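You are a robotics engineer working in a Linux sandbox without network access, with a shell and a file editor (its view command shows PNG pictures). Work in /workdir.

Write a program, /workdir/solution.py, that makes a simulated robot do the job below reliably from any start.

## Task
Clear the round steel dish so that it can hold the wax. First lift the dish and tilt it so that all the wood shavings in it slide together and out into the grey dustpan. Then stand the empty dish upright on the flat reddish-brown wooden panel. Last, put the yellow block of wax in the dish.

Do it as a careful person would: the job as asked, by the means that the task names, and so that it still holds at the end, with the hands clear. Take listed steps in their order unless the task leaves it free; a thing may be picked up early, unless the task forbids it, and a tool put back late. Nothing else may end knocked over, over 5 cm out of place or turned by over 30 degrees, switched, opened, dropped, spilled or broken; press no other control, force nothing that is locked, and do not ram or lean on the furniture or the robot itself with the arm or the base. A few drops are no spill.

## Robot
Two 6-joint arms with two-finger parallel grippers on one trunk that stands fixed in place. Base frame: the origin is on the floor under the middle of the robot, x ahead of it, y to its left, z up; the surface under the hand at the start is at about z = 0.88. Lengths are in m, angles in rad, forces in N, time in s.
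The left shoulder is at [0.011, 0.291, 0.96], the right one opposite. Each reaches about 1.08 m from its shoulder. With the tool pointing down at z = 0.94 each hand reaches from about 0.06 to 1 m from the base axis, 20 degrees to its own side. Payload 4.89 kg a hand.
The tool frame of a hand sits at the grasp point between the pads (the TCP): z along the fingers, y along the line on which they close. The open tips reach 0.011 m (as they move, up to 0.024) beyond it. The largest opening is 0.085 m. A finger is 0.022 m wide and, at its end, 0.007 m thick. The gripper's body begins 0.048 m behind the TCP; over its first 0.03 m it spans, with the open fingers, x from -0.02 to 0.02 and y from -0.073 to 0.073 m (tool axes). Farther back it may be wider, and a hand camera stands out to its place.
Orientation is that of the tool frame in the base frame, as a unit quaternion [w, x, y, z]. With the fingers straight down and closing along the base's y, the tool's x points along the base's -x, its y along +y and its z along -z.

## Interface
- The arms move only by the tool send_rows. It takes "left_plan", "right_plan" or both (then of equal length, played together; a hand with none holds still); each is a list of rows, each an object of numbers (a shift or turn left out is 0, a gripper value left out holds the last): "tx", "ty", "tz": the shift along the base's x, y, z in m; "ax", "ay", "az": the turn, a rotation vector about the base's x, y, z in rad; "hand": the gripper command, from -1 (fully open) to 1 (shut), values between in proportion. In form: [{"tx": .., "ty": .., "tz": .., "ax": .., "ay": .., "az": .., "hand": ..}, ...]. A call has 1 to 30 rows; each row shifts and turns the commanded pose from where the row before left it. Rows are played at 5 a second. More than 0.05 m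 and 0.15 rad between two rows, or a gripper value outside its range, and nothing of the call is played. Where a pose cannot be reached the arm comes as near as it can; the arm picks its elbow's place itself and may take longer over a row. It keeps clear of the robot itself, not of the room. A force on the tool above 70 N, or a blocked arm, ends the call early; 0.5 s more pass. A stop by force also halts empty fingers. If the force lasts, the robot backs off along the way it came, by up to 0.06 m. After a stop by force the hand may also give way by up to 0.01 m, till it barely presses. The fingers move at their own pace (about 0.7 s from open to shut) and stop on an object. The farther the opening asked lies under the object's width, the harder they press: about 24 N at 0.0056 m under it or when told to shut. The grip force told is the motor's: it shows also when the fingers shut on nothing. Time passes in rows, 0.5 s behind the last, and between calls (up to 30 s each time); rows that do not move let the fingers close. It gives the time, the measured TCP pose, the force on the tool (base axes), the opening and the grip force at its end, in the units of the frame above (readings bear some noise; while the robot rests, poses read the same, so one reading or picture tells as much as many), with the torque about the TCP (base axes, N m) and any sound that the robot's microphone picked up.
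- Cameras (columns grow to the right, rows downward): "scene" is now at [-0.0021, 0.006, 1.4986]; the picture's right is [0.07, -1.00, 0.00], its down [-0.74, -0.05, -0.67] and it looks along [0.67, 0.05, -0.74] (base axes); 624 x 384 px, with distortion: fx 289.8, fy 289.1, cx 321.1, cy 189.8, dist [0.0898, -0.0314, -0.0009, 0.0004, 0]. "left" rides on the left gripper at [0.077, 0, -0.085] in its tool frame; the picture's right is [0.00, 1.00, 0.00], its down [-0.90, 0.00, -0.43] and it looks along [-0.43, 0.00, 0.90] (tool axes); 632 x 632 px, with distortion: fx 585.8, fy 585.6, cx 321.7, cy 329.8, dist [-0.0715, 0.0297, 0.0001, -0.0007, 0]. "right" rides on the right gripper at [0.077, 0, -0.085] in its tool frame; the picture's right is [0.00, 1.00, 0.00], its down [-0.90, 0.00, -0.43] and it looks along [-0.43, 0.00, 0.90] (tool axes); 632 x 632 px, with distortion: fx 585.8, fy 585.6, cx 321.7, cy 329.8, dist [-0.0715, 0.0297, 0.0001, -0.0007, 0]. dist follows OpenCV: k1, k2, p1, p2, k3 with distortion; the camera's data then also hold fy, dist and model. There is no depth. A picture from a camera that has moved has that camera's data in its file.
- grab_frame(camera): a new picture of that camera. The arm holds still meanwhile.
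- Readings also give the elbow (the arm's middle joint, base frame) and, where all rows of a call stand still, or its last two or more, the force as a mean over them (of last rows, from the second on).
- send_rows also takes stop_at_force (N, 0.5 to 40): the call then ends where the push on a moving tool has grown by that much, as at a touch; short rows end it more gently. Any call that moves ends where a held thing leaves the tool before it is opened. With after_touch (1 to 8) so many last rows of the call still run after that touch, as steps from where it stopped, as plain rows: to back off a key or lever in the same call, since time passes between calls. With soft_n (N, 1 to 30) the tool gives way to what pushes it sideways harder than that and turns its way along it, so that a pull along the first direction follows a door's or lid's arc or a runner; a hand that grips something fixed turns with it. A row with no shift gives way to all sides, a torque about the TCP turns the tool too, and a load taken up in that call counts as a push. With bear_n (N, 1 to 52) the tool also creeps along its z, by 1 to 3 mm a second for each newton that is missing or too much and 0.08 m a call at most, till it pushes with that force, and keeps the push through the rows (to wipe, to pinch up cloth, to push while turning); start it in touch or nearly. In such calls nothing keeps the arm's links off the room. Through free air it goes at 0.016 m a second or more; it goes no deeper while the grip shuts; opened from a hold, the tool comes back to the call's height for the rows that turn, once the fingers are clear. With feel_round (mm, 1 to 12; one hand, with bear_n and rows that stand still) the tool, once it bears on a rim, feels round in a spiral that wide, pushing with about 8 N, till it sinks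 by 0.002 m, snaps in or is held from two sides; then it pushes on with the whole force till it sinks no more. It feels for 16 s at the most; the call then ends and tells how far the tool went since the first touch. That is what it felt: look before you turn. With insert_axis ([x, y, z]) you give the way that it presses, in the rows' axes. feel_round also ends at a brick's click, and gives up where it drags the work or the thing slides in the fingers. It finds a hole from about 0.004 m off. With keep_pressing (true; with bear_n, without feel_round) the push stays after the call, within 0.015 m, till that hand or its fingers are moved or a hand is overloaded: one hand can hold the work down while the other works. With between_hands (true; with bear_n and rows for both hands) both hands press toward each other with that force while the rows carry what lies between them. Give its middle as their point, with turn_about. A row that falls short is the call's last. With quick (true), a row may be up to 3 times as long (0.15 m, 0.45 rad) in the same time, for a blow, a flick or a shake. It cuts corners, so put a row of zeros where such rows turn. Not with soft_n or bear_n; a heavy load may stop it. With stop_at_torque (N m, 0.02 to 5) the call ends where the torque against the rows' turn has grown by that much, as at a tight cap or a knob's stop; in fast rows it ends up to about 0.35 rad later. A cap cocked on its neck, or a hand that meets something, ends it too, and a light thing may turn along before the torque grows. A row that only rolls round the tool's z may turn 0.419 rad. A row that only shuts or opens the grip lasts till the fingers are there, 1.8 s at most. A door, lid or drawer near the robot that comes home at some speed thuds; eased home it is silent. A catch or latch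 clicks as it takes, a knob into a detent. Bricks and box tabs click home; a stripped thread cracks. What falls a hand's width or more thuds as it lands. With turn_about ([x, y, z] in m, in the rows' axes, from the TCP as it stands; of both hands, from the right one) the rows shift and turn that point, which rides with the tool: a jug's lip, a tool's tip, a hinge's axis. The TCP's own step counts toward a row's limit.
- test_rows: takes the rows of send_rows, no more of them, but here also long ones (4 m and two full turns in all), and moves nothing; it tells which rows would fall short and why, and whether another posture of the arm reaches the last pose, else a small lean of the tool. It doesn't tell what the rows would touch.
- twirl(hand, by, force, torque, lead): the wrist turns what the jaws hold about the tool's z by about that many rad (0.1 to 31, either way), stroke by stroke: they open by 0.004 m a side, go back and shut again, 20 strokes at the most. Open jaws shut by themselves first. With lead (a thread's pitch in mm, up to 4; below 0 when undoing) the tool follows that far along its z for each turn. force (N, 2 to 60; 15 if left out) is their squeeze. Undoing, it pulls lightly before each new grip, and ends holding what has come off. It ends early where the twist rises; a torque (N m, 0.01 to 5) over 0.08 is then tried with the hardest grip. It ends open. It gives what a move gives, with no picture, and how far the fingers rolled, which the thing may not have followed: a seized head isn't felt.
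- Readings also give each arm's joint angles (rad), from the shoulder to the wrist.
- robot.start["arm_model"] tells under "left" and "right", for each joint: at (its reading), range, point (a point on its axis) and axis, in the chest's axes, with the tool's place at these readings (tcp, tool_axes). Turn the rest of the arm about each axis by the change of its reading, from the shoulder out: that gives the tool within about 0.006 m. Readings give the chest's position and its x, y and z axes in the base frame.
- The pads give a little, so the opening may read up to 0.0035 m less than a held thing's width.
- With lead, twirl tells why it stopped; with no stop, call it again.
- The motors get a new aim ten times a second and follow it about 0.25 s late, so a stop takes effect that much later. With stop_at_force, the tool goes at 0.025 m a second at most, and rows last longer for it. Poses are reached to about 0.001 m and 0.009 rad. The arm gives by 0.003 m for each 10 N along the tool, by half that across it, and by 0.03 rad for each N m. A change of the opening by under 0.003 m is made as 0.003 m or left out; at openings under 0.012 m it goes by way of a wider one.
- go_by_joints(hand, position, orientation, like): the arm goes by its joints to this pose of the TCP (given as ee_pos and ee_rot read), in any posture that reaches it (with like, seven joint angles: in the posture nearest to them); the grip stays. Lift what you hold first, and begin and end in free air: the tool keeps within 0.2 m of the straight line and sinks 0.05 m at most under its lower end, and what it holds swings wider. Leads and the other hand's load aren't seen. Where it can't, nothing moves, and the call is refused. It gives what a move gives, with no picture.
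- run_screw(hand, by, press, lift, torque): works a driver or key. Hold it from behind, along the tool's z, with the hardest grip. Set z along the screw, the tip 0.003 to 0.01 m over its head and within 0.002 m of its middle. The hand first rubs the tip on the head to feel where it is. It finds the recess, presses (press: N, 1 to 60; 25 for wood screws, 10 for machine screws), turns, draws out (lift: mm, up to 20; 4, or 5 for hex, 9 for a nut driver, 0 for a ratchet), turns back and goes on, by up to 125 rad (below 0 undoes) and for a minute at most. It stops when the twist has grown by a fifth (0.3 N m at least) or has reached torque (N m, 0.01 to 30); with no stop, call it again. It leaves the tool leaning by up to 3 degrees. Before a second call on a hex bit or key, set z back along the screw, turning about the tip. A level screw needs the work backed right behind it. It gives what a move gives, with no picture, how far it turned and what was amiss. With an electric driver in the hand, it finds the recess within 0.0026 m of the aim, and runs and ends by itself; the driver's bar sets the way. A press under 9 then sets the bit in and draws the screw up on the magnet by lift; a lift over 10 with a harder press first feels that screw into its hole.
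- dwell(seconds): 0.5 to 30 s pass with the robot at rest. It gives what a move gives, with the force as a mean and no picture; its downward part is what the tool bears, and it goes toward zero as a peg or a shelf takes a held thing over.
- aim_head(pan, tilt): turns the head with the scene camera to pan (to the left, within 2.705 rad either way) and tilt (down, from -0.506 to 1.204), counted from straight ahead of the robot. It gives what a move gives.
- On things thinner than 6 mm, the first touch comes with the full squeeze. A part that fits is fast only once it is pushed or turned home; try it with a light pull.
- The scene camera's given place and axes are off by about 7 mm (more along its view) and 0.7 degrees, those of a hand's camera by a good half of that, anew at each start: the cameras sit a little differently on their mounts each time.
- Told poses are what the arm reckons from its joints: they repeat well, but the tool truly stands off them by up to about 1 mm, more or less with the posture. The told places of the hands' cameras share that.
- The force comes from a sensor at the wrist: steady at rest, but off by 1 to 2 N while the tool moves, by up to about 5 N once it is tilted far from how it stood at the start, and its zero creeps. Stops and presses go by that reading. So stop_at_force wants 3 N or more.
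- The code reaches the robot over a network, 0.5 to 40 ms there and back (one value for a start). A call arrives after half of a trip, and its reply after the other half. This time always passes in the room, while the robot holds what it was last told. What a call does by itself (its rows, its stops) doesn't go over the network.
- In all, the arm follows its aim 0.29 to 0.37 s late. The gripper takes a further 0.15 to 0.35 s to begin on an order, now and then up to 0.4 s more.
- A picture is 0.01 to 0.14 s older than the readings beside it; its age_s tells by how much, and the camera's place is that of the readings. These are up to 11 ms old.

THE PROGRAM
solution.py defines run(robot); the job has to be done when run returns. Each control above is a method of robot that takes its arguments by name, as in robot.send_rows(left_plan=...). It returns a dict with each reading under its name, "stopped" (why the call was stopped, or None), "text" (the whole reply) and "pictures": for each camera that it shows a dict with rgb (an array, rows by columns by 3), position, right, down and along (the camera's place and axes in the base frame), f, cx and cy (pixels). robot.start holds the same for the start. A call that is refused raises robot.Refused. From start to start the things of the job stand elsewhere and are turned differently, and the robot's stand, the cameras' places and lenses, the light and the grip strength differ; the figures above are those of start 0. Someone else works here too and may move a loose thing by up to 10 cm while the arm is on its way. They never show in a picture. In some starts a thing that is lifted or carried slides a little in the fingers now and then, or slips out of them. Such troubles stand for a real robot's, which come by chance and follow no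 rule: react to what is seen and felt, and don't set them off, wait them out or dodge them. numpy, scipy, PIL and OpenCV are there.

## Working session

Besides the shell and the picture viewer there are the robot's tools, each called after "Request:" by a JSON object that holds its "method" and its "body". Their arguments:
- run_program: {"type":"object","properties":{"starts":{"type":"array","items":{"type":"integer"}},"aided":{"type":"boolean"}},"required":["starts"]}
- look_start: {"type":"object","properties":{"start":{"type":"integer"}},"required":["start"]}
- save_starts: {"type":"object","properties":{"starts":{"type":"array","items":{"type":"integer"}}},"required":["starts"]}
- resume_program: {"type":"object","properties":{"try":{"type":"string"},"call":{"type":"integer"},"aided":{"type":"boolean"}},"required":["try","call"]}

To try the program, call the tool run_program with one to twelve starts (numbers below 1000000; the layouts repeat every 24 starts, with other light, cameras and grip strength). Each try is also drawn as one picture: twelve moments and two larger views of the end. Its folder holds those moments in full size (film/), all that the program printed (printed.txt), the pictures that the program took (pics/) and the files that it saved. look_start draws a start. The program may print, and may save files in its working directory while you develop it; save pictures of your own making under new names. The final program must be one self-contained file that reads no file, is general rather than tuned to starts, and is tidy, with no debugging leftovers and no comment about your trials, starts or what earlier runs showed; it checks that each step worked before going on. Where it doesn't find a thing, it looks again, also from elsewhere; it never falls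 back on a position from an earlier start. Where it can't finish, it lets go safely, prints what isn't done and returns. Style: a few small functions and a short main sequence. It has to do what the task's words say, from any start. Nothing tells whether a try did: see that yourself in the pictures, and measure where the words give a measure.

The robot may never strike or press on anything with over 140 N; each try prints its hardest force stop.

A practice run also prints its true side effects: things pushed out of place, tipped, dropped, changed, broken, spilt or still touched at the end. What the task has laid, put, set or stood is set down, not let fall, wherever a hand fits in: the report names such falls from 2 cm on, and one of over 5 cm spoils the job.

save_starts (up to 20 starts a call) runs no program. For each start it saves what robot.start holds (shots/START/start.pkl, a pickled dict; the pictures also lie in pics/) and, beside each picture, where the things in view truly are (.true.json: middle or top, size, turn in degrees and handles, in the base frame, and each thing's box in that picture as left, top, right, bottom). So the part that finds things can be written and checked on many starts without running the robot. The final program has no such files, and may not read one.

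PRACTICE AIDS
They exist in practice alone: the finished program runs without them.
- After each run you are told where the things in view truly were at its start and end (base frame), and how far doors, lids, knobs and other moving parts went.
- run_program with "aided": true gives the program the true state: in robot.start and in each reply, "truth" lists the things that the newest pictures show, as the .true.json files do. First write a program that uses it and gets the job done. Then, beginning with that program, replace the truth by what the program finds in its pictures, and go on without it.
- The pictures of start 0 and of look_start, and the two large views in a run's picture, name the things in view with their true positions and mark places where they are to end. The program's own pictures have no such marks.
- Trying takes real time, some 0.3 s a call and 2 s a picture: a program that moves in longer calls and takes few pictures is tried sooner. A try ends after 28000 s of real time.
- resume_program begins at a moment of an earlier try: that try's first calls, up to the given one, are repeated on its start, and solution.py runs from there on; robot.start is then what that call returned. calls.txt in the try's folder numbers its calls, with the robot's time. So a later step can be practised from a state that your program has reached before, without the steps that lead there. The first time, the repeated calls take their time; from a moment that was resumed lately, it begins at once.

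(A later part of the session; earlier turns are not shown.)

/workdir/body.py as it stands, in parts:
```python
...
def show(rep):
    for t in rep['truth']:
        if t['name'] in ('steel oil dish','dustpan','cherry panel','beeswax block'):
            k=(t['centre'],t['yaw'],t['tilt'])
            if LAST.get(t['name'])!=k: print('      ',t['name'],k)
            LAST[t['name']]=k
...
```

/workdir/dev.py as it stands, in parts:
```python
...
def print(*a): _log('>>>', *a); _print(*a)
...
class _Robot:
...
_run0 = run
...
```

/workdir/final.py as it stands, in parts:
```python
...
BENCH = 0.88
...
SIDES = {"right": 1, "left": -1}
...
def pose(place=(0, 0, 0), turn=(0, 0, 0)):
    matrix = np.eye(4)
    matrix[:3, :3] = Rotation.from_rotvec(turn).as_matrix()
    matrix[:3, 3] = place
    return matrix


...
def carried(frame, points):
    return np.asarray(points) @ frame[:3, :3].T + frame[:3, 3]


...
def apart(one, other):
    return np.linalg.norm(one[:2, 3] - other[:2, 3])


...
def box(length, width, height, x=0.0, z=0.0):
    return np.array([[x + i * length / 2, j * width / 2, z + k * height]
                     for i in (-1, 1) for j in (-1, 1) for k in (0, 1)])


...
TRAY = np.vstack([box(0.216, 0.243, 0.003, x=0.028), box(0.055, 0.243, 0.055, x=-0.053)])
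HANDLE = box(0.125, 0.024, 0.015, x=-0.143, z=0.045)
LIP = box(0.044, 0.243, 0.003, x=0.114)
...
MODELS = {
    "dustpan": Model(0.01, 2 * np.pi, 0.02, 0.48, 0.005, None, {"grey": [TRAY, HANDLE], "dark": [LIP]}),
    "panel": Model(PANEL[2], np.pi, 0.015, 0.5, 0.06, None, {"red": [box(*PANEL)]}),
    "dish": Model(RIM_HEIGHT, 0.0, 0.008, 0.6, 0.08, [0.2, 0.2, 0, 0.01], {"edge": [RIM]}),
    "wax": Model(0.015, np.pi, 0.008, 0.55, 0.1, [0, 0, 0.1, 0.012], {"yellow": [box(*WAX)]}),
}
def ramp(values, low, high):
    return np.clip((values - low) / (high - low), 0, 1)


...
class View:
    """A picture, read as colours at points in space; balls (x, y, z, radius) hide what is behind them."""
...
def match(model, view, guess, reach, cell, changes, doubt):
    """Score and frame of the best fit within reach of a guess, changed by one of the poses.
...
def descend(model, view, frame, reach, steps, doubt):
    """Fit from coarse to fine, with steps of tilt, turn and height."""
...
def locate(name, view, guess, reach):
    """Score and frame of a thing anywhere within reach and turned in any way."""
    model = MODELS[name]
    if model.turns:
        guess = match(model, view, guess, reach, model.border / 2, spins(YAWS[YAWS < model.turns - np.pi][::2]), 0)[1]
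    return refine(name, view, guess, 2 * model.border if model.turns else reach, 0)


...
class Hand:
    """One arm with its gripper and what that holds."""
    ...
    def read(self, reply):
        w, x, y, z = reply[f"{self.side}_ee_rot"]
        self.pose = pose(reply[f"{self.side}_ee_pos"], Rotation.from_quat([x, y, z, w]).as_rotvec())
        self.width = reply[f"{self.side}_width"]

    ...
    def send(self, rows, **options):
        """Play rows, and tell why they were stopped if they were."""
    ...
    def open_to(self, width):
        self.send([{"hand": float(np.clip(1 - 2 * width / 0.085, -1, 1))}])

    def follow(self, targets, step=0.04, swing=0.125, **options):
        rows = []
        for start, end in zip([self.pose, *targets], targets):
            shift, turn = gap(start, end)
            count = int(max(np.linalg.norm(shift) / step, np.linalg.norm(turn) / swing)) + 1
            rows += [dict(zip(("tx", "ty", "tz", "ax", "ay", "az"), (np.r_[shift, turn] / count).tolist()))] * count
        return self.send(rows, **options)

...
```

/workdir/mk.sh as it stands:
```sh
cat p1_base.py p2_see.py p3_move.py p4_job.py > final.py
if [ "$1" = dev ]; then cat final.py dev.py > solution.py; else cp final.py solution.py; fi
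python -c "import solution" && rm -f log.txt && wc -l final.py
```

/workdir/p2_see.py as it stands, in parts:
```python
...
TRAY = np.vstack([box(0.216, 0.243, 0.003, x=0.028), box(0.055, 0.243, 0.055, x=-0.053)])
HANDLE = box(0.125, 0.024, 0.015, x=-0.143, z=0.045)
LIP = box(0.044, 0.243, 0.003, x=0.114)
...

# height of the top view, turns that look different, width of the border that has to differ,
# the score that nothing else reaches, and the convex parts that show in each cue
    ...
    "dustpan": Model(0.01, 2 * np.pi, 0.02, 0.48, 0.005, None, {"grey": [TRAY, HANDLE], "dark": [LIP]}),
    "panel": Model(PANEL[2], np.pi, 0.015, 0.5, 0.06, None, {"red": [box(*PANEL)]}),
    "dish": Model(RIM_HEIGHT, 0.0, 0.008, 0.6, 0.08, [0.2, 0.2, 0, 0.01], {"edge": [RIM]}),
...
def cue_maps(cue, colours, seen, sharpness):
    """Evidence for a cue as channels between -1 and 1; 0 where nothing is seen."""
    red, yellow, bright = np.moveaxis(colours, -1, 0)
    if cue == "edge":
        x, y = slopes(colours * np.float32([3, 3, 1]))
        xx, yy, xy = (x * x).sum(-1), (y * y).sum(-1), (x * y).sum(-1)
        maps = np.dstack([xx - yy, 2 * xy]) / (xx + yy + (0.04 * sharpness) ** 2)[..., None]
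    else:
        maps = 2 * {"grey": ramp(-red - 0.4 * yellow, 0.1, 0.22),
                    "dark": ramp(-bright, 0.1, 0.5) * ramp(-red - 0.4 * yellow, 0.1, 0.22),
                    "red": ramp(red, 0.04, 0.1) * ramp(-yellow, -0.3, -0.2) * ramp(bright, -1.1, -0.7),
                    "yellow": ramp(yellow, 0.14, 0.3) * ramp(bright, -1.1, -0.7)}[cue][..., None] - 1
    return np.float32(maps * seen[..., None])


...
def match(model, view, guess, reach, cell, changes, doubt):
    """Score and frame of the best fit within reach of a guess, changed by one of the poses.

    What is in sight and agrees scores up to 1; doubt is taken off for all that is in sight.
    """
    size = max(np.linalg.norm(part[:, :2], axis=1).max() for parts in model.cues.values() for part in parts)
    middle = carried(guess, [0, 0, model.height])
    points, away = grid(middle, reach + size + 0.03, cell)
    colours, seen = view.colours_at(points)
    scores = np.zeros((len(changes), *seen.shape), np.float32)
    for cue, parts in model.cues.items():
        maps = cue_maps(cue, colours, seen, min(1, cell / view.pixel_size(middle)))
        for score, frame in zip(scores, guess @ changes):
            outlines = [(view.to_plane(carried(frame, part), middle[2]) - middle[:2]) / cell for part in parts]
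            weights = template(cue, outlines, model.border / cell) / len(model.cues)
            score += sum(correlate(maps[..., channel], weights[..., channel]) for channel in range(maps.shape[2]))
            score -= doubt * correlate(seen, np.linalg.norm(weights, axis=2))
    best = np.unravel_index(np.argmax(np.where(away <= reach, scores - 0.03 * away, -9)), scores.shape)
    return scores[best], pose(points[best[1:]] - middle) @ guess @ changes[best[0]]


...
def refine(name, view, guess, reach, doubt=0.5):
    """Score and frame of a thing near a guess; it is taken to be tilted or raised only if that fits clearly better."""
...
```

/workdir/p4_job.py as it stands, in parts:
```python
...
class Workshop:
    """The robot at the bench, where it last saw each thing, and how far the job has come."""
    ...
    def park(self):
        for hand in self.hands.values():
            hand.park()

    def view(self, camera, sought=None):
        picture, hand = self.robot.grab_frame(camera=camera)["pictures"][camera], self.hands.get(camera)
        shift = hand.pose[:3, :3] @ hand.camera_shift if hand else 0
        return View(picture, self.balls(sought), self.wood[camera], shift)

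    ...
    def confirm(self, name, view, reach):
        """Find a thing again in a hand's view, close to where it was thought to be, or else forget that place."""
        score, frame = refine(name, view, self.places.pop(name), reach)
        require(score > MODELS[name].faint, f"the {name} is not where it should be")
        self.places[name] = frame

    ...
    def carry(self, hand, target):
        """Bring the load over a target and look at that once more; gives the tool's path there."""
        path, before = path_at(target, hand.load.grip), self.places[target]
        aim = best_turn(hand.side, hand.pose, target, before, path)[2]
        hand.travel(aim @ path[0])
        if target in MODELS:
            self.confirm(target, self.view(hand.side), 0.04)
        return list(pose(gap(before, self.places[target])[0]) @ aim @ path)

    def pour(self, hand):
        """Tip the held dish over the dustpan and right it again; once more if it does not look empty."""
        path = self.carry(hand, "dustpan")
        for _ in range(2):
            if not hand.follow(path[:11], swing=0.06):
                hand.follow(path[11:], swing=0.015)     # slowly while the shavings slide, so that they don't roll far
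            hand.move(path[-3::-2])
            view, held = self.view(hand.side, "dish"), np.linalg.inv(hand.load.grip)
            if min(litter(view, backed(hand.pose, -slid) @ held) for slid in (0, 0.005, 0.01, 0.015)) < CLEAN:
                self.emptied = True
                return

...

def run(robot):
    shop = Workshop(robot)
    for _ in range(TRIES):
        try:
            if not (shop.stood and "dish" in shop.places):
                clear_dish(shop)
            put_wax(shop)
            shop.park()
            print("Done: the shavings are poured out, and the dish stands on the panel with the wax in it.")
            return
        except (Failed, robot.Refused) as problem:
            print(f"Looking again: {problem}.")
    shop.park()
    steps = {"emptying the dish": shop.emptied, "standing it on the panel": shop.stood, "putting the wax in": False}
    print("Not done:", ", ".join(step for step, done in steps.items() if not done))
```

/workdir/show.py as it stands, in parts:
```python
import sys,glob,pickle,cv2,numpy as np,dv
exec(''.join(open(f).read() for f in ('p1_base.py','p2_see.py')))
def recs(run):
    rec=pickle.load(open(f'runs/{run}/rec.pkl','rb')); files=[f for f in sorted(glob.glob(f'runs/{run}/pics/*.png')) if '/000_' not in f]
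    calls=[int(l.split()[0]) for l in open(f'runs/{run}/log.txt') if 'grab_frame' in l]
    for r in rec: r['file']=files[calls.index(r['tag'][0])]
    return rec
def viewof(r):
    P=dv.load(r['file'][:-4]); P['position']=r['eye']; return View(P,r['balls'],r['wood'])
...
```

View /workdir/v.png

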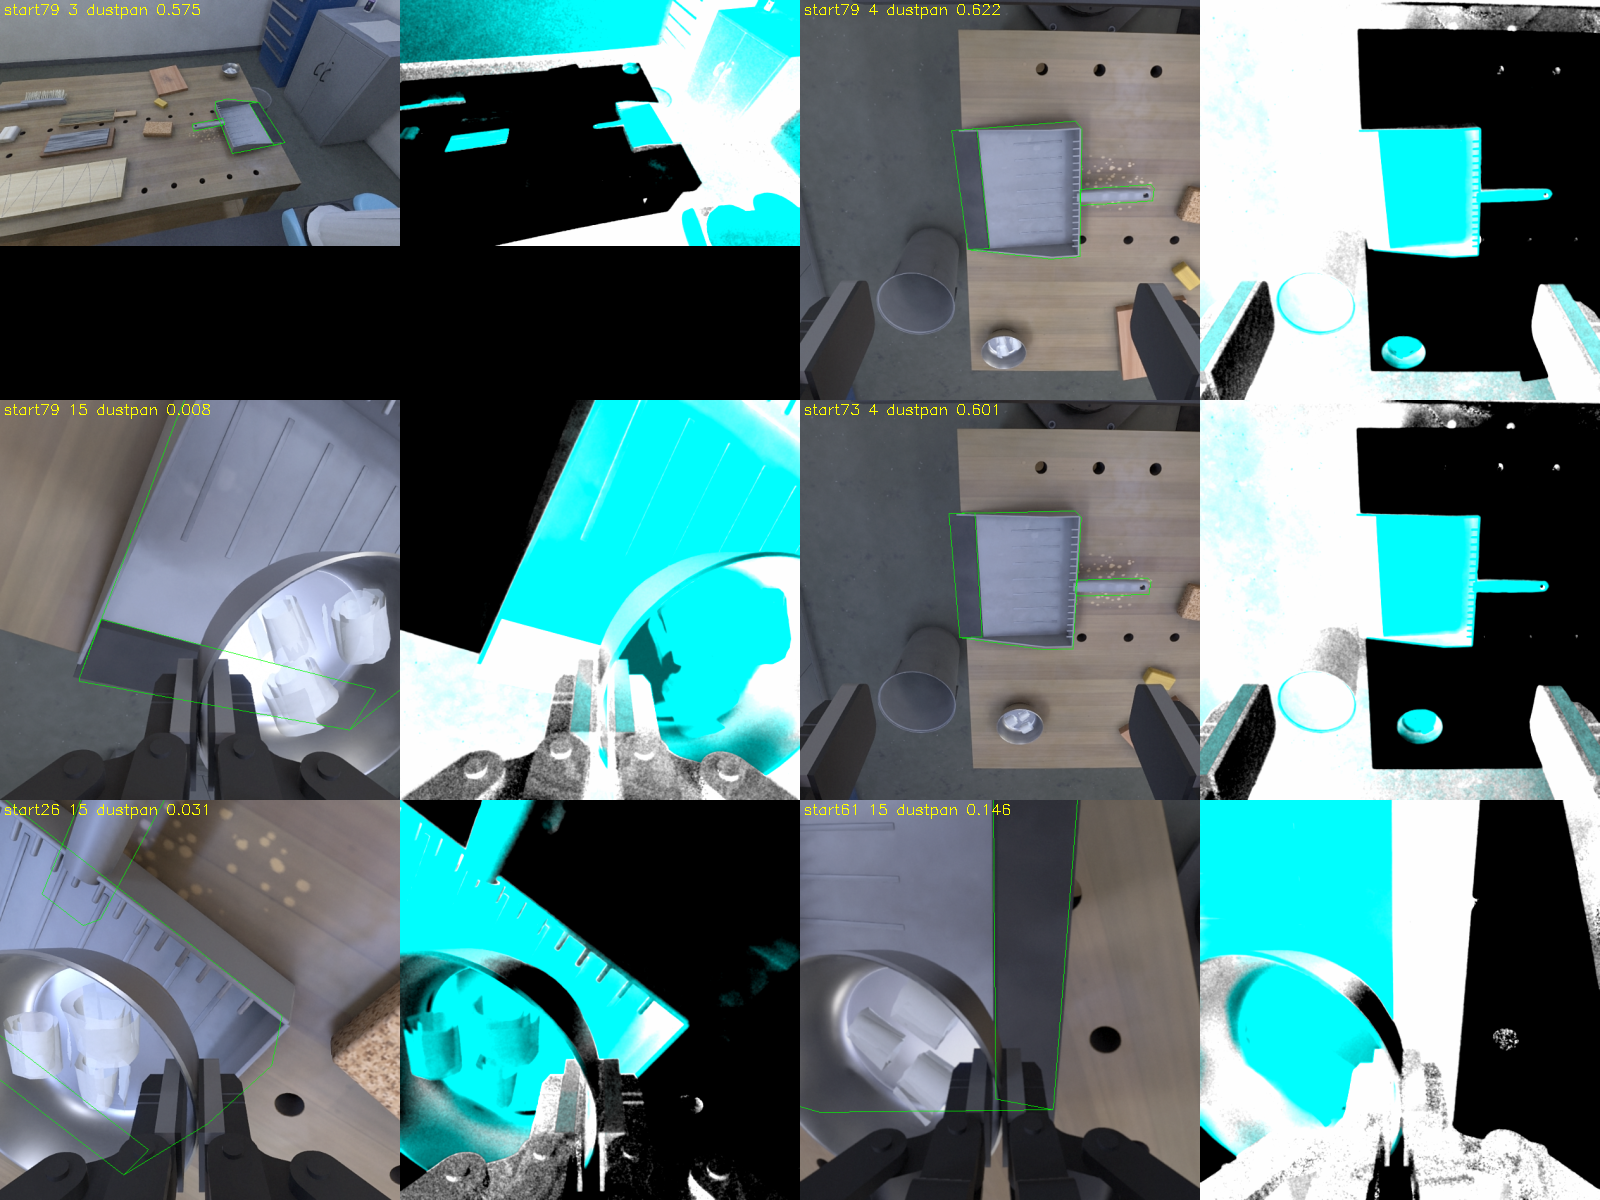

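```bash
cd /workdir && cat > t20.py <<'EOF'
import glob,sys,show,numpy as np,time,pickle
from show import *
from multiprocessing import Pool
def truth(r):
    t=r['truth']; return pose([*t['centre'][:2],BENCH],[0,0,np.radians(t['yaw'])])@pose([0.035,0,0])
FLOOR=np.vstack([box(0.172,0.243,0.003,x=0.006), box(0.0,0.243,0.06,x=-0.078)])
old=show.cue_maps
def cm(cue,colours,seen,sharp):
    red,yellow,bright=np.moveaxis(colours,-1,0)
    if cue=='light':
        m=2*(ramp(-red-0.4*yellow,0.1,0.22)*ramp(bright,-0.5,-0.2))[...,None]-1
        return np.float32(m*seen[...,None])
    return old(cue,colours,seen,sharp)
show.cue_maps=cm
V={'now':MODELS['dustpan'],
   'light':MODELS['dustpan']._replace(cues={'light':[FLOOR,HANDLE]}),
   'three':MODELS['dustpan']._replace(cues={'light':[FLOOR,HANDLE],'grey':[TRAY,HANDLE],'dark':[LIP]}),
   'ld':MODELS['dustpan']._replace(cues={'light':[FLOOR,HANDLE],'dark':[LIP]})}
def job(run):
    R=[r for r in recs(run[5:]) if r['name']=='dustpan' and r['kind']=='refine']
    if not R: return None
    r=R[0]; v=viewof(r); T=truth(r); out={}
    for k,M in V.items():
        res=[]
        for d,a in [(0,0)]+[(d,a) for d in (0.05,0.09) for a in np.arange(8)*np.pi/4]:
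            g=pose([d*np.cos(a),d*np.sin(a),0])@T
            s0=match(M,v,g,0.008,0.005,np.eye(4)[None],0.5)[0]; n0=match(M,v,g,0.008,0.005,np.eye(4)[None],0)[0]
            s1,f=descend(M,v,g,0.04,[0,0,0.1,0],0.5)
            res.append([d,s0,n0,s1,apart(f,T)])
        out[k]=np.array(res)
    return run,out
with Pool(2) as P:
    O=[o for o in P.map(job,sorted(glob.glob('runs/01[246]_*'))) if o]
for k in V:
    A=np.array([o[k] for _,o in O]); t=A[:,0]
    print(k,'true: s0',np.sort(t[:,1])[:5].round(3),'ratio',np.sort(t[:,2]/(2*(t[:,2]-t[:,1])))[:5].round(2),'s1',np.sort(t[:,3])[:5].round(3),'err',np.sort(t[:,4])[-6:].round(3))
    for d,sl in ((0.05,slice(1,9)),(0.09,slice(9,17))):
        m=A[:,sl].reshape(-1,5)
        print('   moved',d,'s0 pct',np.percentile(m[:,1],[50,75,90,97]).round(3),'ratio',np.percentile(m[:,2]/(2*(m[:,2]-m[:,1])+1e-6),[50,75,90,97]).round(2),'s1 pct where err>.035',np.percentile(m[m[:,4]>0.035,3],[25,50,75,90]).round(3),'share',np.mean(m[:,4]>0.035).round(2))
EOF
python t20.py
```

```text
now true: s0 [0.008 0.016 0.032 0.032 0.036] ratio [0.54 0.71 0.82 0.86 0.89] s1 [0.011 0.031 0.035 0.038 0.038] err [0.008 0.008 0.012 0.015 0.015 0.023]
   moved 0.05 s0 pct [-0.035 -0.     0.029  0.067] ratio [0.24 0.5  0.68 0.87] s1 pct where err>.035 [0.059 0.126 0.146 0.161] share 0.06
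   moved 0.09 s0 pct [-0.05  -0.016  0.006  0.036] ratio [0.12 0.35 0.57 0.8 ] s1 pct where err>.035 [-0.005  0.009  0.03   0.068] share 0.9
light true: s0 [0.019 0.019 0.035 0.037 0.038] ratio [0.59 0.61 0.67 0.68 0.68] s1 [0.022 0.039 0.042 0.045 0.045] err [0.016 0.018 0.02  0.023 0.03  0.031]
   moved 0.05 s0 pct [-0.022  0.005  0.028  0.045] ratio [0.38 0.52 0.68 0.85] s1 pct where err>.035 [0.035 0.041 0.05  0.08 ] share 0.04
   moved 0.09 s0 pct [-0.048 -0.016  0.004  0.034] ratio [0.13 0.34 0.54 0.77] s1 pct where err>.035 [-0.006  0.009  0.036  0.048] share 0.76
three true: s0 [0.017 0.028 0.037 0.039 0.05 ] ratio [0.65 0.66 0.75 0.79 0.8 ] s1 [0.03  0.039 0.042 0.046 0.052] err [0.009 0.01  0.012 0.015 0.015 0.023]
   moved 0.05 s0 pct [-0.039 -0.004  0.024  0.059] ratio [0.27 0.47 0.65 0.85] s1 pct where err>.035 [0.089 0.113 0.115 0.116] share 0.05
   moved 0.09 s0 pct [-0.055 -0.025  0.003  0.034] ratio [0.09 0.31 0.53 0.77] s1 pct where err>.035 [-0.014  0.005  0.03   0.061] share 0.85
ld true: s0 [0.01  0.024 0.026 0.028 0.037] ratio [0.61 0.65 0.68 0.68 0.73] s1 [0.027 0.029 0.03  0.032 0.044] err [0.009 0.009 0.01  0.015 0.018 0.023]
   moved 0.05 s0 pct [-0.037 -0.004  0.026  0.067] ratio [0.25 0.46 0.7  0.8 ] s1 pct where err>.035 [0.101 0.127 0.132 0.135] share 0.05
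   moved 0.09 s0 pct [-0.057 -0.018  0.004  0.034] ratio [0.09 0.31 0.56 0.73] s1 pct where err>.035 [-0.017  0.01   0.026  0.062] share 0.86
```

```bash
cd /workdir && cat > t21.py <<'EOF'
import glob,sys,show,numpy as np,time,pickle
from show import *
from multiprocessing import Pool
def truth(r):
    t=r['truth']; return pose([*t['centre'][:2],BENCH],[0,0,np.radians(t['yaw'])])@pose([0.035,0,0])
def pts(*xz): return np.array([[x,y,z] for x,z in xz for y in (-0.1215,0.1215)])
TOP=pts((-0.08,0.058),(-0.026,0.058),(0.136,0.004))
PALE=pts((-0.08,0.058),(-0.026,0.058),(0.092,0.018),(0.092,0.003))
old=show.cue_maps
def cm(cue,colours,seen,sharp):
    red,yellow,bright=np.moveaxis(colours,-1,0)
    if cue=='light':
        m=2*(ramp(-red-0.4*yellow,0.1,0.22)*ramp(bright,-0.5,-0.2))[...,None]-1
        return np.float32(m*seen[...,None])
    return old(cue,colours,seen,sharp)
show.cue_maps=cm
M0=MODELS['dustpan']
V={'now':M0,
   'top':M0._replace(cues={'grey':[TOP,HANDLE],'dark':[LIP]}),
   'three':M0._replace(cues={'light':[PALE,HANDLE],'grey':[TOP,HANDLE],'dark':[LIP]}),
   'ld':M0._replace(cues={'light':[PALE,HANDLE],'dark':[LIP]})}
def job(run):
    R=[r for r in recs(run[5:]) if r['name']=='dustpan']
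    r=[r for r in R if r['kind']=='refine'][0]; v=viewof(r); T=truth(r); out={}
    S=[viewof(q) for q in R[:3]]
    for k,M in V.items():
        MODELS['dustpan']=M
        s1,f=descend(M,v,r['guess'],0.04,[0,0,0.1,0],0.5); e=carried(np.linalg.inv(T),f[:3,3])
        fits=[locate('dustpan',w,pose([0.62,0,BENCH]),0.65) for w in S]
        best=max(fits,key=lambda q:q[0]); false=[s for s,f in fits if apart(f,T)>0.06]
        false.append(locate('dustpan',View(S[0].picture,[*S[0].balls,[*T[:3,3],0.2]],S[0].wood),pose([0.62,0,BENCH]),0.65)[0])
        out[k]=[s1,e[0],e[1],best[0],apart(best[1],T),max(false),fits[0][0]]
    return run,out
with Pool(2) as P:
    O=[o for o in P.map(job,sorted(glob.glob('runs/01[246]_*'))) if o]
for k in V:
    A=np.array([o[k] for _,o in O])
    print(k,'carry s',np.sort(A[:,0])[:5].round(3),'ex',np.sort(A[:,1])[[0,1,2,18,-3,-2,-1]].round(3),'ey',np.sort(abs(A[:,2]))[-4:].round(3))
    print('    search best',np.sort(A[:,3])[:5].round(2),'err',np.sort(A[:,4])[-5:].round(3),'false',np.sort(A[:,5])[-5:].round(2),'scene',np.sort(A[:,6])[:5].round(2))
EOF
time python t21.py
```

```text
now carry s [0.008 0.031 0.035 0.037 0.037] ex [-0.014 -0.005 -0.004  0.     0.012  0.016  0.021] ey [0.005 0.005 0.006 0.024]
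    search best [0.6  0.61 0.62 0.63 0.69] err [0.013 0.014 0.015 0.016 0.018] false [0.39 0.39 0.4  0.41 0.41] scene [0.55 0.55 0.56 0.57 0.6 ]
top carry s [0.007 0.031 0.036 0.037 0.04 ] ex [-0.016 -0.006 -0.005 -0.001  0.001  0.008  0.008] ey [0.005 0.006 0.008 0.024]
    search best [0.6  0.61 0.62 0.63 0.7 ] err [0.012 0.013 0.014 0.019 0.019] false [0.39 0.39 0.4  0.41 0.41] scene [0.49 0.5  0.51 0.51 0.54]
three carry s [0.024 0.039 0.043 0.048 0.051] ex [-0.005 -0.004 -0.004 -0.001  0.002  0.008  0.008] ey [0.004 0.005 0.006 0.009]
    search best [0.68 0.69 0.7  0.7  0.73] err [0.009 0.014 0.014 0.014 0.022] false [0.29 0.3  0.3  0.31 0.31] scene [0.56 0.58 0.58 0.58 0.58]
ld carry s [0.026 0.026 0.027 0.032 0.04 ] ex [-0.005 -0.004 -0.004 -0.001  0.002  0.008  0.008] ey [0.004 0.004 0.022 0.024]
    search best [0.66 0.67 0.68 0.68 0.71] err [0.014 0.014 0.015 0.016 0.019] false [0.33 0.34 0.34 0.35 0.35] scene [0.56 0.57 0.57 0.58 0.58]
real	3m4.526s
user	5m32.924s
sys	0m2.321s
```

```bash
cd /workdir && python - <<'EOF'
s=open('p2_see.py').read()
old=s[s.index('TRAY = '):s.index('HANDLE = ')]
s=s.replace(old,'''WALL_TOPS = box(0.054, 0.243, 0, x=-0.053, z=0.058)
TRAY = np.vstack([WALL_TOPS, box(0, 0.243, 0, x=0.136, z=0.004)])
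INSIDE = np.vstack([WALL_TOPS, box(0, 0.243, 0.015, x=0.092, z=0.003)])
''')
old=s[s.index('# height of the top view'):s.index('    "panel": Model')]
s=s.replace(old,'''# height: of the level view that it is matched in; turns: that look different; border: width that has to differ;
# sure: score that nothing else reaches; faint: least score when partly hidden; upsets: steps of tilt, turn and
# height if it may have fallen; cues: the convex parts that show in each
Model = namedtuple("Model", "height turns border sure faint upsets cues")
MODELS = {
    "dustpan": Model(0.01, 2 * np.pi, 0.02, 0.45, 0.005, None,
                     {"grey": [TRAY, HANDLE], "pale": [INSIDE, HANDLE], "dark": [LIP]}),
''')
old=s[s.index('        maps = 2 * {"grey"'):s.index('    return np.float32(maps * seen')]
s=s.replace(old,'''        grey, lit = ramp(-red - 0.4 * yellow, 0.1, 0.22), ramp(bright, -1.1, -0.7)
        maps = 2 * {"grey": grey, "pale": grey * ramp(bright, -0.5, -0.2), "dark": grey * ramp(-bright, 0.1, 0.5),
                    "red": lit * ramp(red, 0.04, 0.1) * ramp(-yellow, -0.3, -0.2),
                    "yellow": lit * ramp(yellow, 0.14, 0.3)}[cue][..., None] - 1
''')
open('p2_see.py','w').write(s)
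EOF
cat > t22.py <<'EOF'
import glob,sys,show,numpy as np,time,pickle
from show import *
from multiprocessing import Pool
def truth(r):
    t=r['truth']; return pose([*t['centre'][:2],r['found'][2,3]],[0,0,np.radians(t['yaw'])])@pose([0.035*(r['name']=='dustpan'),0,0])
def job(run):
    out={}
    for name in ('dustpan','panel'):
        r=[r for r in recs(run[5:]) if r['name']==name and r['kind']=='refine'][0]; v=viewof(r); T=truth(r)
        res=[]
        for reach in (0.04,0.11):
            s,f=refine(name,v,r['guess'],reach); res+=[s,apart(f,T)]
        ok=[]
        for a in np.arange(8)*np.pi/4:
            s,f=refine(name,v,pose([0.09*np.cos(a),0.09*np.sin(a),0])@T,0.11); ok.append(apart(f,T)<0.03)
        out[name]=res+[np.mean(ok),apart(r['guess'],T)]
    return run,out
with Pool(2) as P:
    O=P.map(job,sorted(glob.glob('runs/01[246]_*')))
for k in ('dustpan','panel'):
    A=np.array([o[k] for _,o in O])
    print(k,'prior',np.sort(A[:,5])[-5:].round(3),'s',np.sort(A[:,0])[:5].round(3),'err',np.sort(A[:,1])[-6:].round(3),'wide err',np.sort(A[:,3])[-6:].round(3),'moved ok',A[:,4].mean().round(2))
    print([ (r[5:],np.round(o[k],3).tolist()) for r,o in O if max(o[k][1],o[k][3])>0.02])
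EOF
time python t22.py
```

```text
dustpan prior [0.013 0.014 0.015 0.016 0.018] s [0.024 0.039 0.043 0.048 0.051] err [0.005 0.005 0.006 0.008 0.008 0.009] wide err [0.005 0.006 0.008 0.008 0.009 0.089] moved ok 0.98
[('014_start69', [0.115, 0.001, 0.111, 0.089, 0.5, 0.018])]
panel prior [0.017 0.018 0.019 0.021 0.022] s [0.134 0.146 0.153 0.156 0.159] err [0.006 0.01  0.025 0.027 0.027 0.039] wide err [0.006 0.01  0.025 0.027 0.027 0.039] moved ok 0.96
[('012_start26', [0.165, 0.039, 0.165, 0.039, 0.75, 0.014]), ('014_start61', [0.179, 0.025, 0.179, 0.025, 0.75, 0.003]), ('014_start62', [0.18, 0.027, 0.18, 0.027, 1.0, 0.015]), ('016_start74', [0.174, 0.027, 0.174, 0.027, 1.0, 0.005])]
real	1m10.748s
user	2m7.339s
sys	0m0.393s
```

```bash
cd /workdir && sed -i 's/scores - 0.03 \* away, -9)/scores - 0.02 * away \/ reach, -9)/' p2_see.py && python t22.py
```

```text
dustpan prior [0.013 0.014 0.015 0.016 0.018] s [0.021 0.031 0.035 0.042 0.048] err [0.008 0.009 0.011 0.011 0.011 0.012] wide err [0.008 0.009 0.009 0.011 0.011 0.012] moved ok 0.95
[]
panel prior [0.017 0.018 0.019 0.021 0.022] s [0.134 0.145 0.146 0.15  0.158] err [0.007 0.009 0.012 0.013 0.018 0.018] wide err [0.007 0.012 0.013 0.025 0.026 0.027] moved ok 0.95
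[('012_start26', [0.16, 0.003, 0.164, 0.027, 0.5, 0.014]), ('014_start61', [0.174, 0.018, 0.179, 0.025, 0.875, 0.003]), ('016_start74', [0.173, 0.018, 0.174, 0.026, 0.75, 0.005])]
```

```bash
cd /workdir && sed -i 's/scores - 0.02 \* away \/ reach, -9)/scores - 0.03 * away \/ reach, -9)/' p2_see.py && python - <<'EOF'
s=open('p4_job.py').read()
s=s.replace('''            if not hand.follow(path[:11], swing=0.06):
                hand.follow(path[11:], swing=0.015)     # slowly while the shavings slide, so that they don't roll far
''','''            hand.follow(path, swing=0.04)
            hand.send([{}] * 4)
''')
s=s.replace("self.confirm(target, self.view(hand.side), 0.04)","self.confirm(target, self.view(hand.side), 0.11)")
open('p4_job.py','w').write(s)
s=open('dev.py').read()
s=s.replace('''def run(robot):
    try: _run0(_Robot(robot))''','''_EMPTIED = True
def _resumed(r):
    """Make a start-like state after resume_program."""
    for side in SIDES:
        h = Hand.__new__(Hand); h.robot, h.side, h.load = r, side, None; h.read(r.start); h.park(); h.open_to(0.085)
    pics = {}
    for c in ('scene', 'left', 'right'):
        rep = r.grab_frame(camera=c); pics[c] = rep['pictures'][c]
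    r.start = dict(rep, pictures=pics)
    init = Workshop.__init__
    def init2(self, robot): init(self, robot); self.emptied = _EMPTIED
    Workshop.__init__ = init2
def run(robot):
    robot = _Robot(robot)
    if robot.start['t'] > 1: _resumed(robot)
    try: _run0(robot)''')
open('dev.py','w').write(s)
EOF
python t22.py; sh mk.sh dev; sed -n '/^ 1[5-9] /,+2p' runs/008_start32/log.txt | cut -c1-150 | head -20; grep -n "T dish.*tilt 1[0-9]\|STOP" runs/00[67]_start30/log.txt | cut -c1-200 | head
```

```text
dustpan prior [0.013 0.014 0.015 0.016 0.018] s [0.021 0.031 0.037 0.041 0.042] err [0.009 0.011 0.011 0.011 0.012 0.016] wide err [0.009 0.009 0.011 0.011 0.011 0.012] moved ok 0.92
[]
panel prior [0.017 0.018 0.019 0.021 0.022] s [0.127 0.144 0.145 0.146 0.158] err [0.007 0.007 0.013 0.013 0.018 0.018] wide err [0.007 0.012 0.013 0.018 0.018 0.027] moved ok 0.93
[('012_start26', [0.16, 0.003, 0.164, 0.027, 0.5, 0.014])]
701 final.py
 15 t=32.1 r n=30 [0.3707, -0.2592, 0.9847] w=0.006 F=[-1.2, 0.2, -1.3]
        T dish [0.379, -0.216, 0.958] yaw 62.0 tilt 78
 16 t=35.4 r n=13 [0.409, -0.2828, 1.0298] w=0.006 F=[-1.5, -0.6, -1.7]
 17 t=36.9 r n=4 [0.409, -0.2828, 1.0297] w=0.006 F=[-1.3, -0.7, -1.4]
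 18 t=41.8 r n=29 [0.326, -0.2321, 1.0415] w=0.0 F=[0.7, 0.4, 0.2] STOP stopped in row 22 (right hand): the held thing left the tool; the comm
        T dish [0.354, -0.204, 0.904] yaw 75.0 tilt 0
 19 t=46.3 r n=19 [0.2991, -0.2858, 1.4402] w=0.0 F=[0.0, 0.1, -0.3]
 20 grab_frame {'camera': 'scene'}
      locate dustpan (20, 'scene') [ 0.405 -0.238  0.88 ] tilt 0 score 0.74 moved 320 err [-7.  1.] dyaw -0
runs/007_start30/log.txt:33:        T dish [0.698, 0.231, 0.976] yaw 1.0 tilt 116
runs/007_start30/log.txt:41: 21 t=42.4 l n=8 [0.5057, 0.183, 1.014] w=0.0 F=[-0.3, -0.5, 1.7] STOP stopped in row 7 (left hand): the held thing left the tool; the commanded pose is now the measured on
runs/007_start30/log.txt:42:        T dish [0.597, 0.131, 0.908] yaw -101.0 tilt 14
```

Request:
{"method": "resume_program", "body": {"try": "008_start32", "call": 18, "aided": true}}

```text
start 32: the program crashed; ended at 49 s after 6 calls; force stops 0; side effects: none; picture: runs/017_start32/film.png
truly, at the start (base frame, m): steel oil dish middle [0.866, -0.338, 0.9], turned 22.0 degrees; dustpan middle [0.389, -0.264, 0.912], turned 44.0 degrees; wood shaving middle [0.883, -0.338, 0.896], turned 22.0 degrees; wood shaving middle [0.855, -0.347, 0.893], turned 24.0 degrees; wood shaving middle [0.856, -0.313, 0.895], turned 22.0 degrees; cherry panel middle [0.831, 0.284, 0.889], turned -131.0 degrees; beeswax block middle [0.64, 0.098, 0.891], turned 107.0 degrees; sanding block middle [0.51, 0.06, 0.895], turned -100.0 degrees
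truly, at the end (base frame, m): steel oil dish middle [0.354, -0.204, 0.904], turned 75.0 degrees; dustpan middle [0.387, -0.263, 0.912], turned 44.0 degrees; wood shaving middle [0.47, -0.26, 0.894], turned 164.0 degrees; wood shaving middle [0.471, -0.23, 0.894], turned -121.0 degrees; wood shaving middle [0.454, -0.205, 0.893], turned 124.0 degrees; cherry panel middle [0.831, 0.284, 0.889], turned -131.0 degrees; beeswax block middle [0.64, 0.098, 0.891], turned 107.0 degrees
Traceback (most recent call last):
  File "solution.py", line 798, in run
    try: _run0(robot)
         ~~~~~^^^^^^^
  File "solution.py", line 688, in run
    shop = Workshop(robot)
  File "solution.py", line 793, in init2
    def init2(self, robot): init(self, robot); self.emptied = _EMPTIED
                            ~~~~^^^^^^^^^^^^^
  File "solution.py", line 536, in __init__
    self.hands = {side: Hand(robot, side) for side in SIDES}
                        ~~~~^^^^^^^^^^^^^
  File "solution.py", line 435, in __init__
    self.read(robot.start)
    ~~~~~~~~~^^^^^^^^^^^^^
  File "solution.py", line 439, in read
    w, x, y, z = reply[f"{self.side}_ee_rot"]
                 ~~~~~^^^^^^^^^^^^^^^^^^^^^^^
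KeyError: 'right_ee_rot'
```

```bash
cd /workdir && sed -i 's/    r.start = dict(rep, pictures=pics)/    r.start = dict(r.dwell(seconds=0.5), pictures=pics)/' dev.py && sh mk.sh dev
```

```text
701 final.py
```

Request:
{"method": "resume_program", "body": {"try": "008_start32", "call": 18, "aided": true}}

```text
start 32: the program ran to its end; ended at 335 s after 157 calls; force stops 0; side effects: oil dish is still touched; oil dish was dropped, not set down; picture: runs/018_start32/film.png
truly, at the start (base frame, m): steel oil dish middle [0.866, -0.338, 0.9], turned 22.0 degrees; dustpan middle [0.389, -0.264, 0.912], turned 44.0 degrees; wood shaving middle [0.883, -0.338, 0.896], turned 22.0 degrees; wood shaving middle [0.855, -0.347, 0.893], turned 24.0 degrees; wood shaving middle [0.856, -0.313, 0.895], turned 22.0 degrees; cherry panel middle [0.831, 0.284, 0.889], turned -131.0 degrees; beeswax block middle [0.64, 0.098, 0.891], turned 107.0 degrees; sanding block middle [0.51, 0.06, 0.895], turned -100.0 degrees
truly, at the end (base frame, m): steel oil dish middle [0.109, -0.292, 0.833], turned -99.0 degrees; dustpan middle [0.391, -0.263, 0.912], turned 44.0 degrees; wood shaving middle [0.468, -0.27, 0.892], turned 168.0 degrees; wood shaving middle [0.473, -0.231, 0.894], turned -118.0 degrees; wood shaving middle [0.455, -0.198, 0.895], turned 115.0 degrees; cherry panel middle [0.831, 0.284, 0.889], turned -131.0 degrees; beeswax block middle [0.64, 0.098, 0.891], turned 107.0 degrees
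Looking again: the dish is nowhere to be seen.
Looking again: the dish is nowhere to be seen.
Looking again: the dish is nowhere to be seen.
Looking again: the dish is nowhere to be seen.
Looking again: the dish is nowhere to be seen.
Looking again: the dish is nowhere to be seen.
Looking again: the dish is nowhere to be seen.
Looking again: the dish is nowhere to be seen.
Looking again: the dish is nowhere to be seen.
Looking again: the dish is nowhere to be seen.
Not done: standing it on the panel, putting the wax in
```

Request:
{"method": "resume_program", "body": {"try": "007_start30", "call": 21, "aided": true}}

```text
start 30: the program ran to its end; ended at 208 s after 82 calls; force stops 0; side effects: none; picture: runs/019_start30/film.png
truly, at the start (base frame, m): steel oil dish middle [0.491, 0.234, 0.9], turned -125.0 degrees; dustpan middle [0.713, 0.28, 0.912], turned -93.0 degrees; wood shaving middle [0.477, 0.225, 0.896], turned -125.0 degrees; wood shaving middle [0.496, 0.247, 0.893], turned -123.0 degrees; wood shaving middle [0.513, 0.218, 0.895], turned -125.0 degrees; cherry panel middle [0.271, -0.233, 0.889], turned -95.0 degrees; beeswax block middle [0.35, 0.083, 0.891], turned 52.0 degrees
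truly, at the end (base frame, m): steel oil dish middle [0.271, -0.231, 0.918], turned 158.0 degrees; dustpan middle [0.713, 0.28, 0.912], turned -93.0 degrees; wood shaving middle [0.76, 0.262, 0.892], turned 167.0 degrees; wood shaving middle [0.714, 0.285, 0.89], turned -89.0 degrees; wood shaving middle [0.727, 0.261, 0.893], turned 10.0 degrees; cherry panel middle [0.271, -0.233, 0.889], turned -95.0 degrees; beeswax block middle [0.271, -0.231, 0.916], turned 16.0 degrees
Looking again: the dish slipped out of the fingers.
Looking again: the dish slipped out of the fingers.
Looking again: the dish is not where it should be.
Done: the shavings are poured out, and the dish stands on the panel with the wax in it.
```

```bash
cd /workdir && head -50 runs/018_start32/log.txt | cut -c1-170; echo ......; grep -v "locate \(dustpan\|panel\)" runs/019_start30/log.txt | cut -c1-170 | head -100
```

```text
        T dish [0.358, -0.205, 0.987] yaw 77.0 tilt 4
        T dustpan [0.389, -0.264, 0.912] yaw 44.0 tilt 0
        T panel [0.831, 0.284, 0.889] yaw -131.0 tilt 0
        T wax [0.64, 0.098, 0.891] yaw 107.0 tilt 0
  1 t=48.9 r n=24 [0.2987, -0.284, 1.4399] w=0.0053 F=[-0.3, 0.7, -0.5]
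        T dish [0.309, -0.324, 1.408] yaw -49.0 tilt 31
  2 t=50.8 r n=1 [0.2995, -0.2845, 1.4399] w=0.0852 F=[0.2, 0.4, 0.0] hand=-1.00
        T dish [0.097, -0.291, 0.835] yaw -101.0 tilt 41
        T dustpan [0.391, -0.263, 0.912] yaw 44.0 tilt 0
  3 t=51.7 l n=1 [0.3002, 0.286, 1.4393] w=0.0852 F=[0.0, 0.0, 0.1] hand=-1.00
        T dish [0.109, -0.292, 0.833] yaw -99.0 tilt 35
  4 grab_frame {'camera': 'scene'}
  5 grab_frame {'camera': 'left'}
  6 grab_frame {'camera': 'right'}
  7 dwell {'seconds': 0.5}
  8 grab_frame {'camera': 'scene'}
  9 grab_frame {'camera': 'right'}
 10 grab_frame {'camera': 'left'}
      locate dustpan (8, 'scene') [ 0.405 -0.235  0.88 ] tilt 0 score 0.74 moved 319 err [-11.   4.] dyaw 0
      locate dustpan (9, 'right') [ 0.41 -0.24  0.88] tilt 0 score 0.89 moved 319 err [-6. -1.] dyaw 0
      locate dustpan (10, 'left') [0.49 0.39 0.88] tilt 0 score 0.18 moved 411 err [ 74. 629.] dyaw -74
      locate panel (8, 'scene') [0.832 0.287 0.88 ] tilt 0 score 0.87 moved 357 err [1. 3.] dyaw -0
      locate panel (9, 'right') [0.725 0.022 0.88 ] tilt 0 score 0.25 moved 107 err [-106. -261.] dyaw 60
      locate panel (10, 'left') [0.836 0.274 0.88 ] tilt 0 score 0.91 moved 348 err [  5. -10.] dyaw -0
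      locate dish (8, 'scene') [0.484 0.286 0.88 ] tilt 0 score 0.40 moved 317 err [375. 578.]
      locate dish (9, 'right') [ 0.494 -0.238  0.916] tilt 45 score 0.56 moved 269 err [394.  65.]
      locate dish (10, 'left') [0.473 0.07  0.914] tilt 29 score 0.45 moved 163 err [373. 363.]
 11 t=65.7 r n=9 [0.6004, -0.1864, 1.2893] w=0.0852 F=[0.4, 0.1, 0.0]
 12 grab_frame {'camera': 'right'}
 13 t=68.2 r n=9 [0.2989, -0.2863, 1.4397] w=0.0852 F=[0.5, 0.7, 0.0]
      locate dish (12, 'right') [ 0.562 -0.344  0.88 ] tilt 0 score 0.19 moved 349 err [453. -52.]
 14 t=74.2 l n=9 [0.5998, 0.1861, 1.2899] w=0.0852 F=[0.1, 0.2, 0.2]
 15 grab_frame {'camera': 'left'}
 16 t=76.7 l n=9 [0.3, 0.2859, 1.4407] w=0.0852 F=[0.1, -0.2, 0.3]
      locate dish (15, 'left') [0.56 0.17 0.88] tilt 0 score 0.18 moved 180 err [451. 462.]
 17 aim_head {'pan': -0.5, 'tilt': 0.8}
 18 grab_frame {'camera': 'scene'}
      locate dish (18, 'scene') [0.48 0.05 0.88] tilt 0 score 0.39 moved 149 err [371. 342.]
 19 aim_head {'pan': 0.5, 'tilt': 0.8}
 20 grab_frame {'camera': 'scene'}
      locate dish (20, 'scene') [0.48  0.398 0.88 ] tilt 0 score 0.47 moved 422 err [371. 690.]
 21 aim_head {'pan': 0.0, 'tilt': 0.8}
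 22 grab_frame {'camera': 'scene'}
      locate dish (22, 'scene') [0.482 0.402 0.88 ] tilt 0 score 0.46 moved 425 err [373. 694.]
>>> Looking again: the dish is nowhere to be seen.
 23 grab_frame {'camera': 'scene'}
 24 grab_frame {'camera': 'right'}
 25 grab_frame {'camera': 'left'}
      locate dish (23, 'scene') [0.484 0.072 0.88 ] tilt 0 score 0.43 moved 154 err [375. 364.]
      locate dish (24, 'right') [ 0.412 -0.148  0.906] tilt 45 score 0.53 moved 255 err [312. 155.]
......
        T dish [0.597, 0.131, 0.908] yaw -101.0 tilt 14
        T dustpan [0.713, 0.28, 0.912] yaw -93.0 tilt 0
        T panel [0.271, -0.233, 0.889] yaw -95.0 tilt 0
        T wax [0.35, 0.083, 0.891] yaw 52.0 tilt 0
  1 t=43.3 r n=1 [0.2995, -0.2857, 1.4395] w=0.0851 F=[-0.6, -0.1, 0.0] hand=-1.00
  2 t=46.6 l n=13 [0.2994, 0.2858, 1.4396] w=0.0 F=[0.9, 0.3, 0.5]
  3 t=48.3 l n=1 [0.3001, 0.2855, 1.4399] w=0.0851 F=[0.8, -0.5, 0.9] hand=-1.00
  4 grab_frame {'camera': 'scene'}
  5 grab_frame {'camera': 'left'}
  6 grab_frame {'camera': 'right'}
  7 dwell {'seconds': 0.5}
  8 grab_frame {'camera': 'scene'}
  9 grab_frame {'camera': 'right'}
 10 grab_frame {'camera': 'left'}
      locate dish (8, 'scene') [0.596 0.13  0.88 ] tilt 0 score 0.67 moved 132 err [-1. -1.]
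      locate dish (9, 'right') [ 0.948 -0.28   0.88 ] tilt 0 score 0.45 moved 431 err [ 351. -411.]
      locate dish (10, 'left') [0.598 0.133 0.881] tilt 12 score 0.92 moved 135 err [ 2. -2.]
      GRIP dish left lean 16 room +0.069 cam -0.00 yaw -120 ('panel',)
 11 t=58.2 l n=1 [0.3001, 0.2855, 1.4399] w=0.0204 F=[0.9, -0.6, 0.9] hand=0.53
 12 t=61.7 l n=14 [0.6474, 0.1701, 1.0486] w=0.0204 F=[1.0, 0.7, -0.4]
 13 grab_frame {'camera': 'left'}
      refine dish (13, 'left') [0.596 0.133 0.881] tilt 12 score 0.34 moved 2 err [ 0. -2.]
 14 t=67.0 l n=18 [0.6297, 0.1672, 0.9639] w=0.0204 F=[1.2, 0.6, -0.2]
 15 grab_frame {'camera': 'left'}
      refine dish (15, 'left') [0.596 0.131 0.881] tilt 12 score 0.17 moved 2 err [ 0. -4.]
 16 t=70.7 l n=9 [0.6221, 0.1634, 0.9297] w=0.0204 F=[1.5, 0.9, -0.1]
 17 t=72.2 l n=1 [0.6221, 0.1634, 0.9299] w=0.0056 F=[1.2, 1.2, 1.3] hand=1.00
        T dish [0.598, 0.127, 0.908] yaw -97.0 tilt 14
 18 t=74.5 l n=8 [0.6217, 0.1633, 1.0142] w=0.0056 F=[1.1, 0.5, -0.6]
        T dish [0.597, 0.128, 0.992] yaw -97.0 tilt 14
 19 t=76.1 l n=17 [0.5382, 0.0614, 1.0152] w=0.0 F=[2.0, 0.8, 0.1] STOP stopped in row 5 (left hand): the held thing left the tool; the comman
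        T dish [0.593, 0.096, 0.903] yaw -151.0 tilt 4
>>> Looking again: the dish slipped out of the fingers.
 20 t=79.6 l n=14 [0.2997, 0.2859, 1.4387] w=0.0 F=[0.2, -0.4, 0.2]
 21 grab_frame {'camera': 'scene'}
 22 grab_frame {'camera': 'right'}
 23 grab_frame {'camera': 'left'}
      locate dish (21, 'scene') [0.588 0.098 0.88 ] tilt 0 score 0.82 moved 103 err [-5.  2.]
      locate dish (22, 'right') [0.595 0.095 0.88 ] tilt 0 score 0.47 moved 98 err [ 2. -1.]
      locate dish (23, 'left') [0.592 0.095 0.88 ] tilt 0 score 0.92 moved 99 err [-1. -1.]
      GRIP dish left lean 16 room +0.062 cam -0.00 yaw -125 ('panel',)
 24 t=86.1 l n=1 [0.3, 0.2859, 1.4388] w=0.02 F=[-0.1, -0.3, -0.1] hand=0.53
 25 t=89.6 l n=14 [0.6393, 0.1607, 1.0388] w=0.02 F=[2.1, 0.4, 0.6]
 26 grab_frame {'camera': 'left'}
      refine dish (26, 'left') [0.593 0.094 0.88 ] tilt 0 score 0.39 moved 1 err [ 0. -2.]
 27 t=94.9 l n=18 [0.627, 0.141, 0.9564] w=0.02 F=[2.7, 0.2, 1.2]
 28 grab_frame {'camera': 'left'}
      refine dish (28, 'left') [0.594 0.101 0.885] tilt 6 score 0.25 moved 7 err [1. 3.]
 29 t=98.8 l n=9 [0.6205, 0.1361, 0.9326] w=0.02 F=[1.2, 0.7, 0.4]
 30 t=100.2 l n=1 [0.6207, 0.1357, 0.9331] w=0.0056 F=[0.9, -0.3, 2.3] hand=1.00
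        T dish [0.592, 0.098, 0.903] yaw -153.0 tilt 5
 31 t=102.5 l n=8 [0.6213, 0.1361, 1.0177] w=0.0052 F=[2.1, 0.0, -0.9]
        T dish [0.593, 0.099, 0.984] yaw -154.0 tilt 6
 32 t=105.5 l n=16 [0.3939, -0.1257, 1.0159] w=0.0 F=[2.5, 0.6, 0.2] STOP stopped in row 12 (left hand): the held thing left the tool; the comma
        T dish [0.418, -0.073, 0.9] yaw 178.0 tilt 0
>>> Looking again: the dish slipped out of the fingers.
 33 t=109.4 l n=16 [0.2989, 0.2851, 1.4393] w=0.0 F=[0.7, 0.0, 0.0]
 34 grab_frame {'camera': 'scene'}
 35 grab_frame {'camera': 'right'}
 36 grab_frame {'camera': 'left'}
      locate dish (34, 'scene') [ 0.408 -0.072  0.88 ] tilt 0 score 0.87 moved 224 err [-10.   1.]
      locate dish (35, 'right') [ 0.42 -0.07  0.88] tilt 0 score 0.91 moved 212 err [2. 3.]
      locate dish (36, 'left') [ 0.6   -0.047  0.898] tilt 19 score 0.47 moved 51 err [188.  29.]
      GRIP dish left lean 16 room +0.084 cam -0.00 yaw -120 ('panel',)
 37 t=116.0 l n=1 [0.2993, 0.2856, 1.4396] w=0.02 F=[0.2, -0.5, 0.1] hand=0.53
 38 t=119.5 l n=14 [0.4604, -0.0002, 1.0382] w=0.02 F=[2.7, 0.2, -0.1]
 39 grab_frame {'camera': 'left'}
      refine dish (39, 'left') [ 0.417 -0.072  0.88 ] tilt 0 score 0.45 moved 4 err [-1.  1.]
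 40 t=124.7 l n=18 [0.4461, -0.0224, 0.9574] w=0.02 F=[2.2, -0.6, 0.7]
        T dish [0.454, -0.122, 0.9] yaw 178.0 tilt 0
 41 grab_frame {'camera': 'left'}
      refine dish (41, 'left') [ 0.437 -0.09   0.88 ] tilt 0 score -0.08 moved 27 err [-17.  32.]
>>> Looking again: the dish is not where it should be.
 42 t=127.2 l n=1 [0.4462, -0.0223, 0.9574] w=0.0329 F=[1.8, -0.4, 1.1] hand=0.22
 43 t=129.3 l n=7 [0.4626, 0.0066, 1.073] w=0.0329 F=[2.6, 0.6, 1.3]
 44 t=132.6 l n=13 [0.3004, 0.2863, 1.4385] w=0.0329 F=[0.5, 0.2, 0.0]
 45 grab_frame {'camera': 'scene'}
 46 grab_frame {'camera': 'right'}
 47 grab_frame {'camera': 'left'}
      locate dish (45, 'scene') [ 0.444 -0.12   0.88 ] tilt 0 score 0.86 moved 213 err [-10.   2.]
      locate dish (46, 'right') [ 0.456 -0.119  0.88 ] tilt 0 score 0.92 moved 203 err [2. 3.]
      locate dish (47, 'left') [ 0.6   -0.043  0.902] tilt 20 score 0.46 moved 47 err [153.  80.]
      GRIP dish left lean 16 room +0.084 cam -0.00 yaw -120 ('panel',)
 48 t=138.5 l n=1 [0.3004, 0.2863, 1.4386] w=0.02 F=[0.8, 0.2, -0.1] hand=0.53
 49 t=142.2 l n=15 [0.4961, -0.0482, 1.0384] w=0.02 F=[2.0, -1.0, -0.5]
 50 grab_frame {'camera': 'left'}
      refine dish (50, 'left') [ 0.454 -0.121  0.88 ] tilt 0 score 0.45 moved 3 err [-0.  1.]
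 51 t=147.4 l n=18 [0.4842, -0.0716, 0.9579] w=0.02 F=[1.8, -0.3, 0.9]
 52 grab_frame {'camera': 'left'}
      refine dish (52, 'left') [ 0.454 -0.121  0.88 ] tilt 0 score 0.27 moved 0 err [-0.  1.]
 53 t=150.8 l n=9 [0.4781, -0.0788, 0.9228] w=0.02 F=[1.5, 0.4, 1.4]
 54 t=152.4 l n=1 [0.4781, -0.0788, 0.9228] w=0.0041 F=[1.2, -0.1, 1.3] hand=1.00
 55 t=154.7 l n=8 [0.4782, -0.0787, 1.0074] w=0.0041 F=[1.9, 0.4, 0.1]
        T dish [0.454, -0.121, 0.985] yaw 178.0 tilt 0
 56 t=157.0 l n=8 [0.3036, -0.1988, 1.0165] w=0.0041 F=[2.3, 0.0, 0.3]
        T dish [0.267, -0.23, 0.994] yaw 158.0 tilt 1
 57 grab_frame {'camera': 'left'}
      refine panel (57, 'left') [ 0.271 -0.231  0.88 ] tilt 0 score 0.17 moved 4 err [0. 2.] dyaw -1
 58 t=158.4 l n=3 [0.3084, -0.1992, 0.9805] w=0.0041 F=[2.1, 0.8, -1.3]
        T dish [0.272, -0.231, 0.958] yaw 158.0 tilt 0
```

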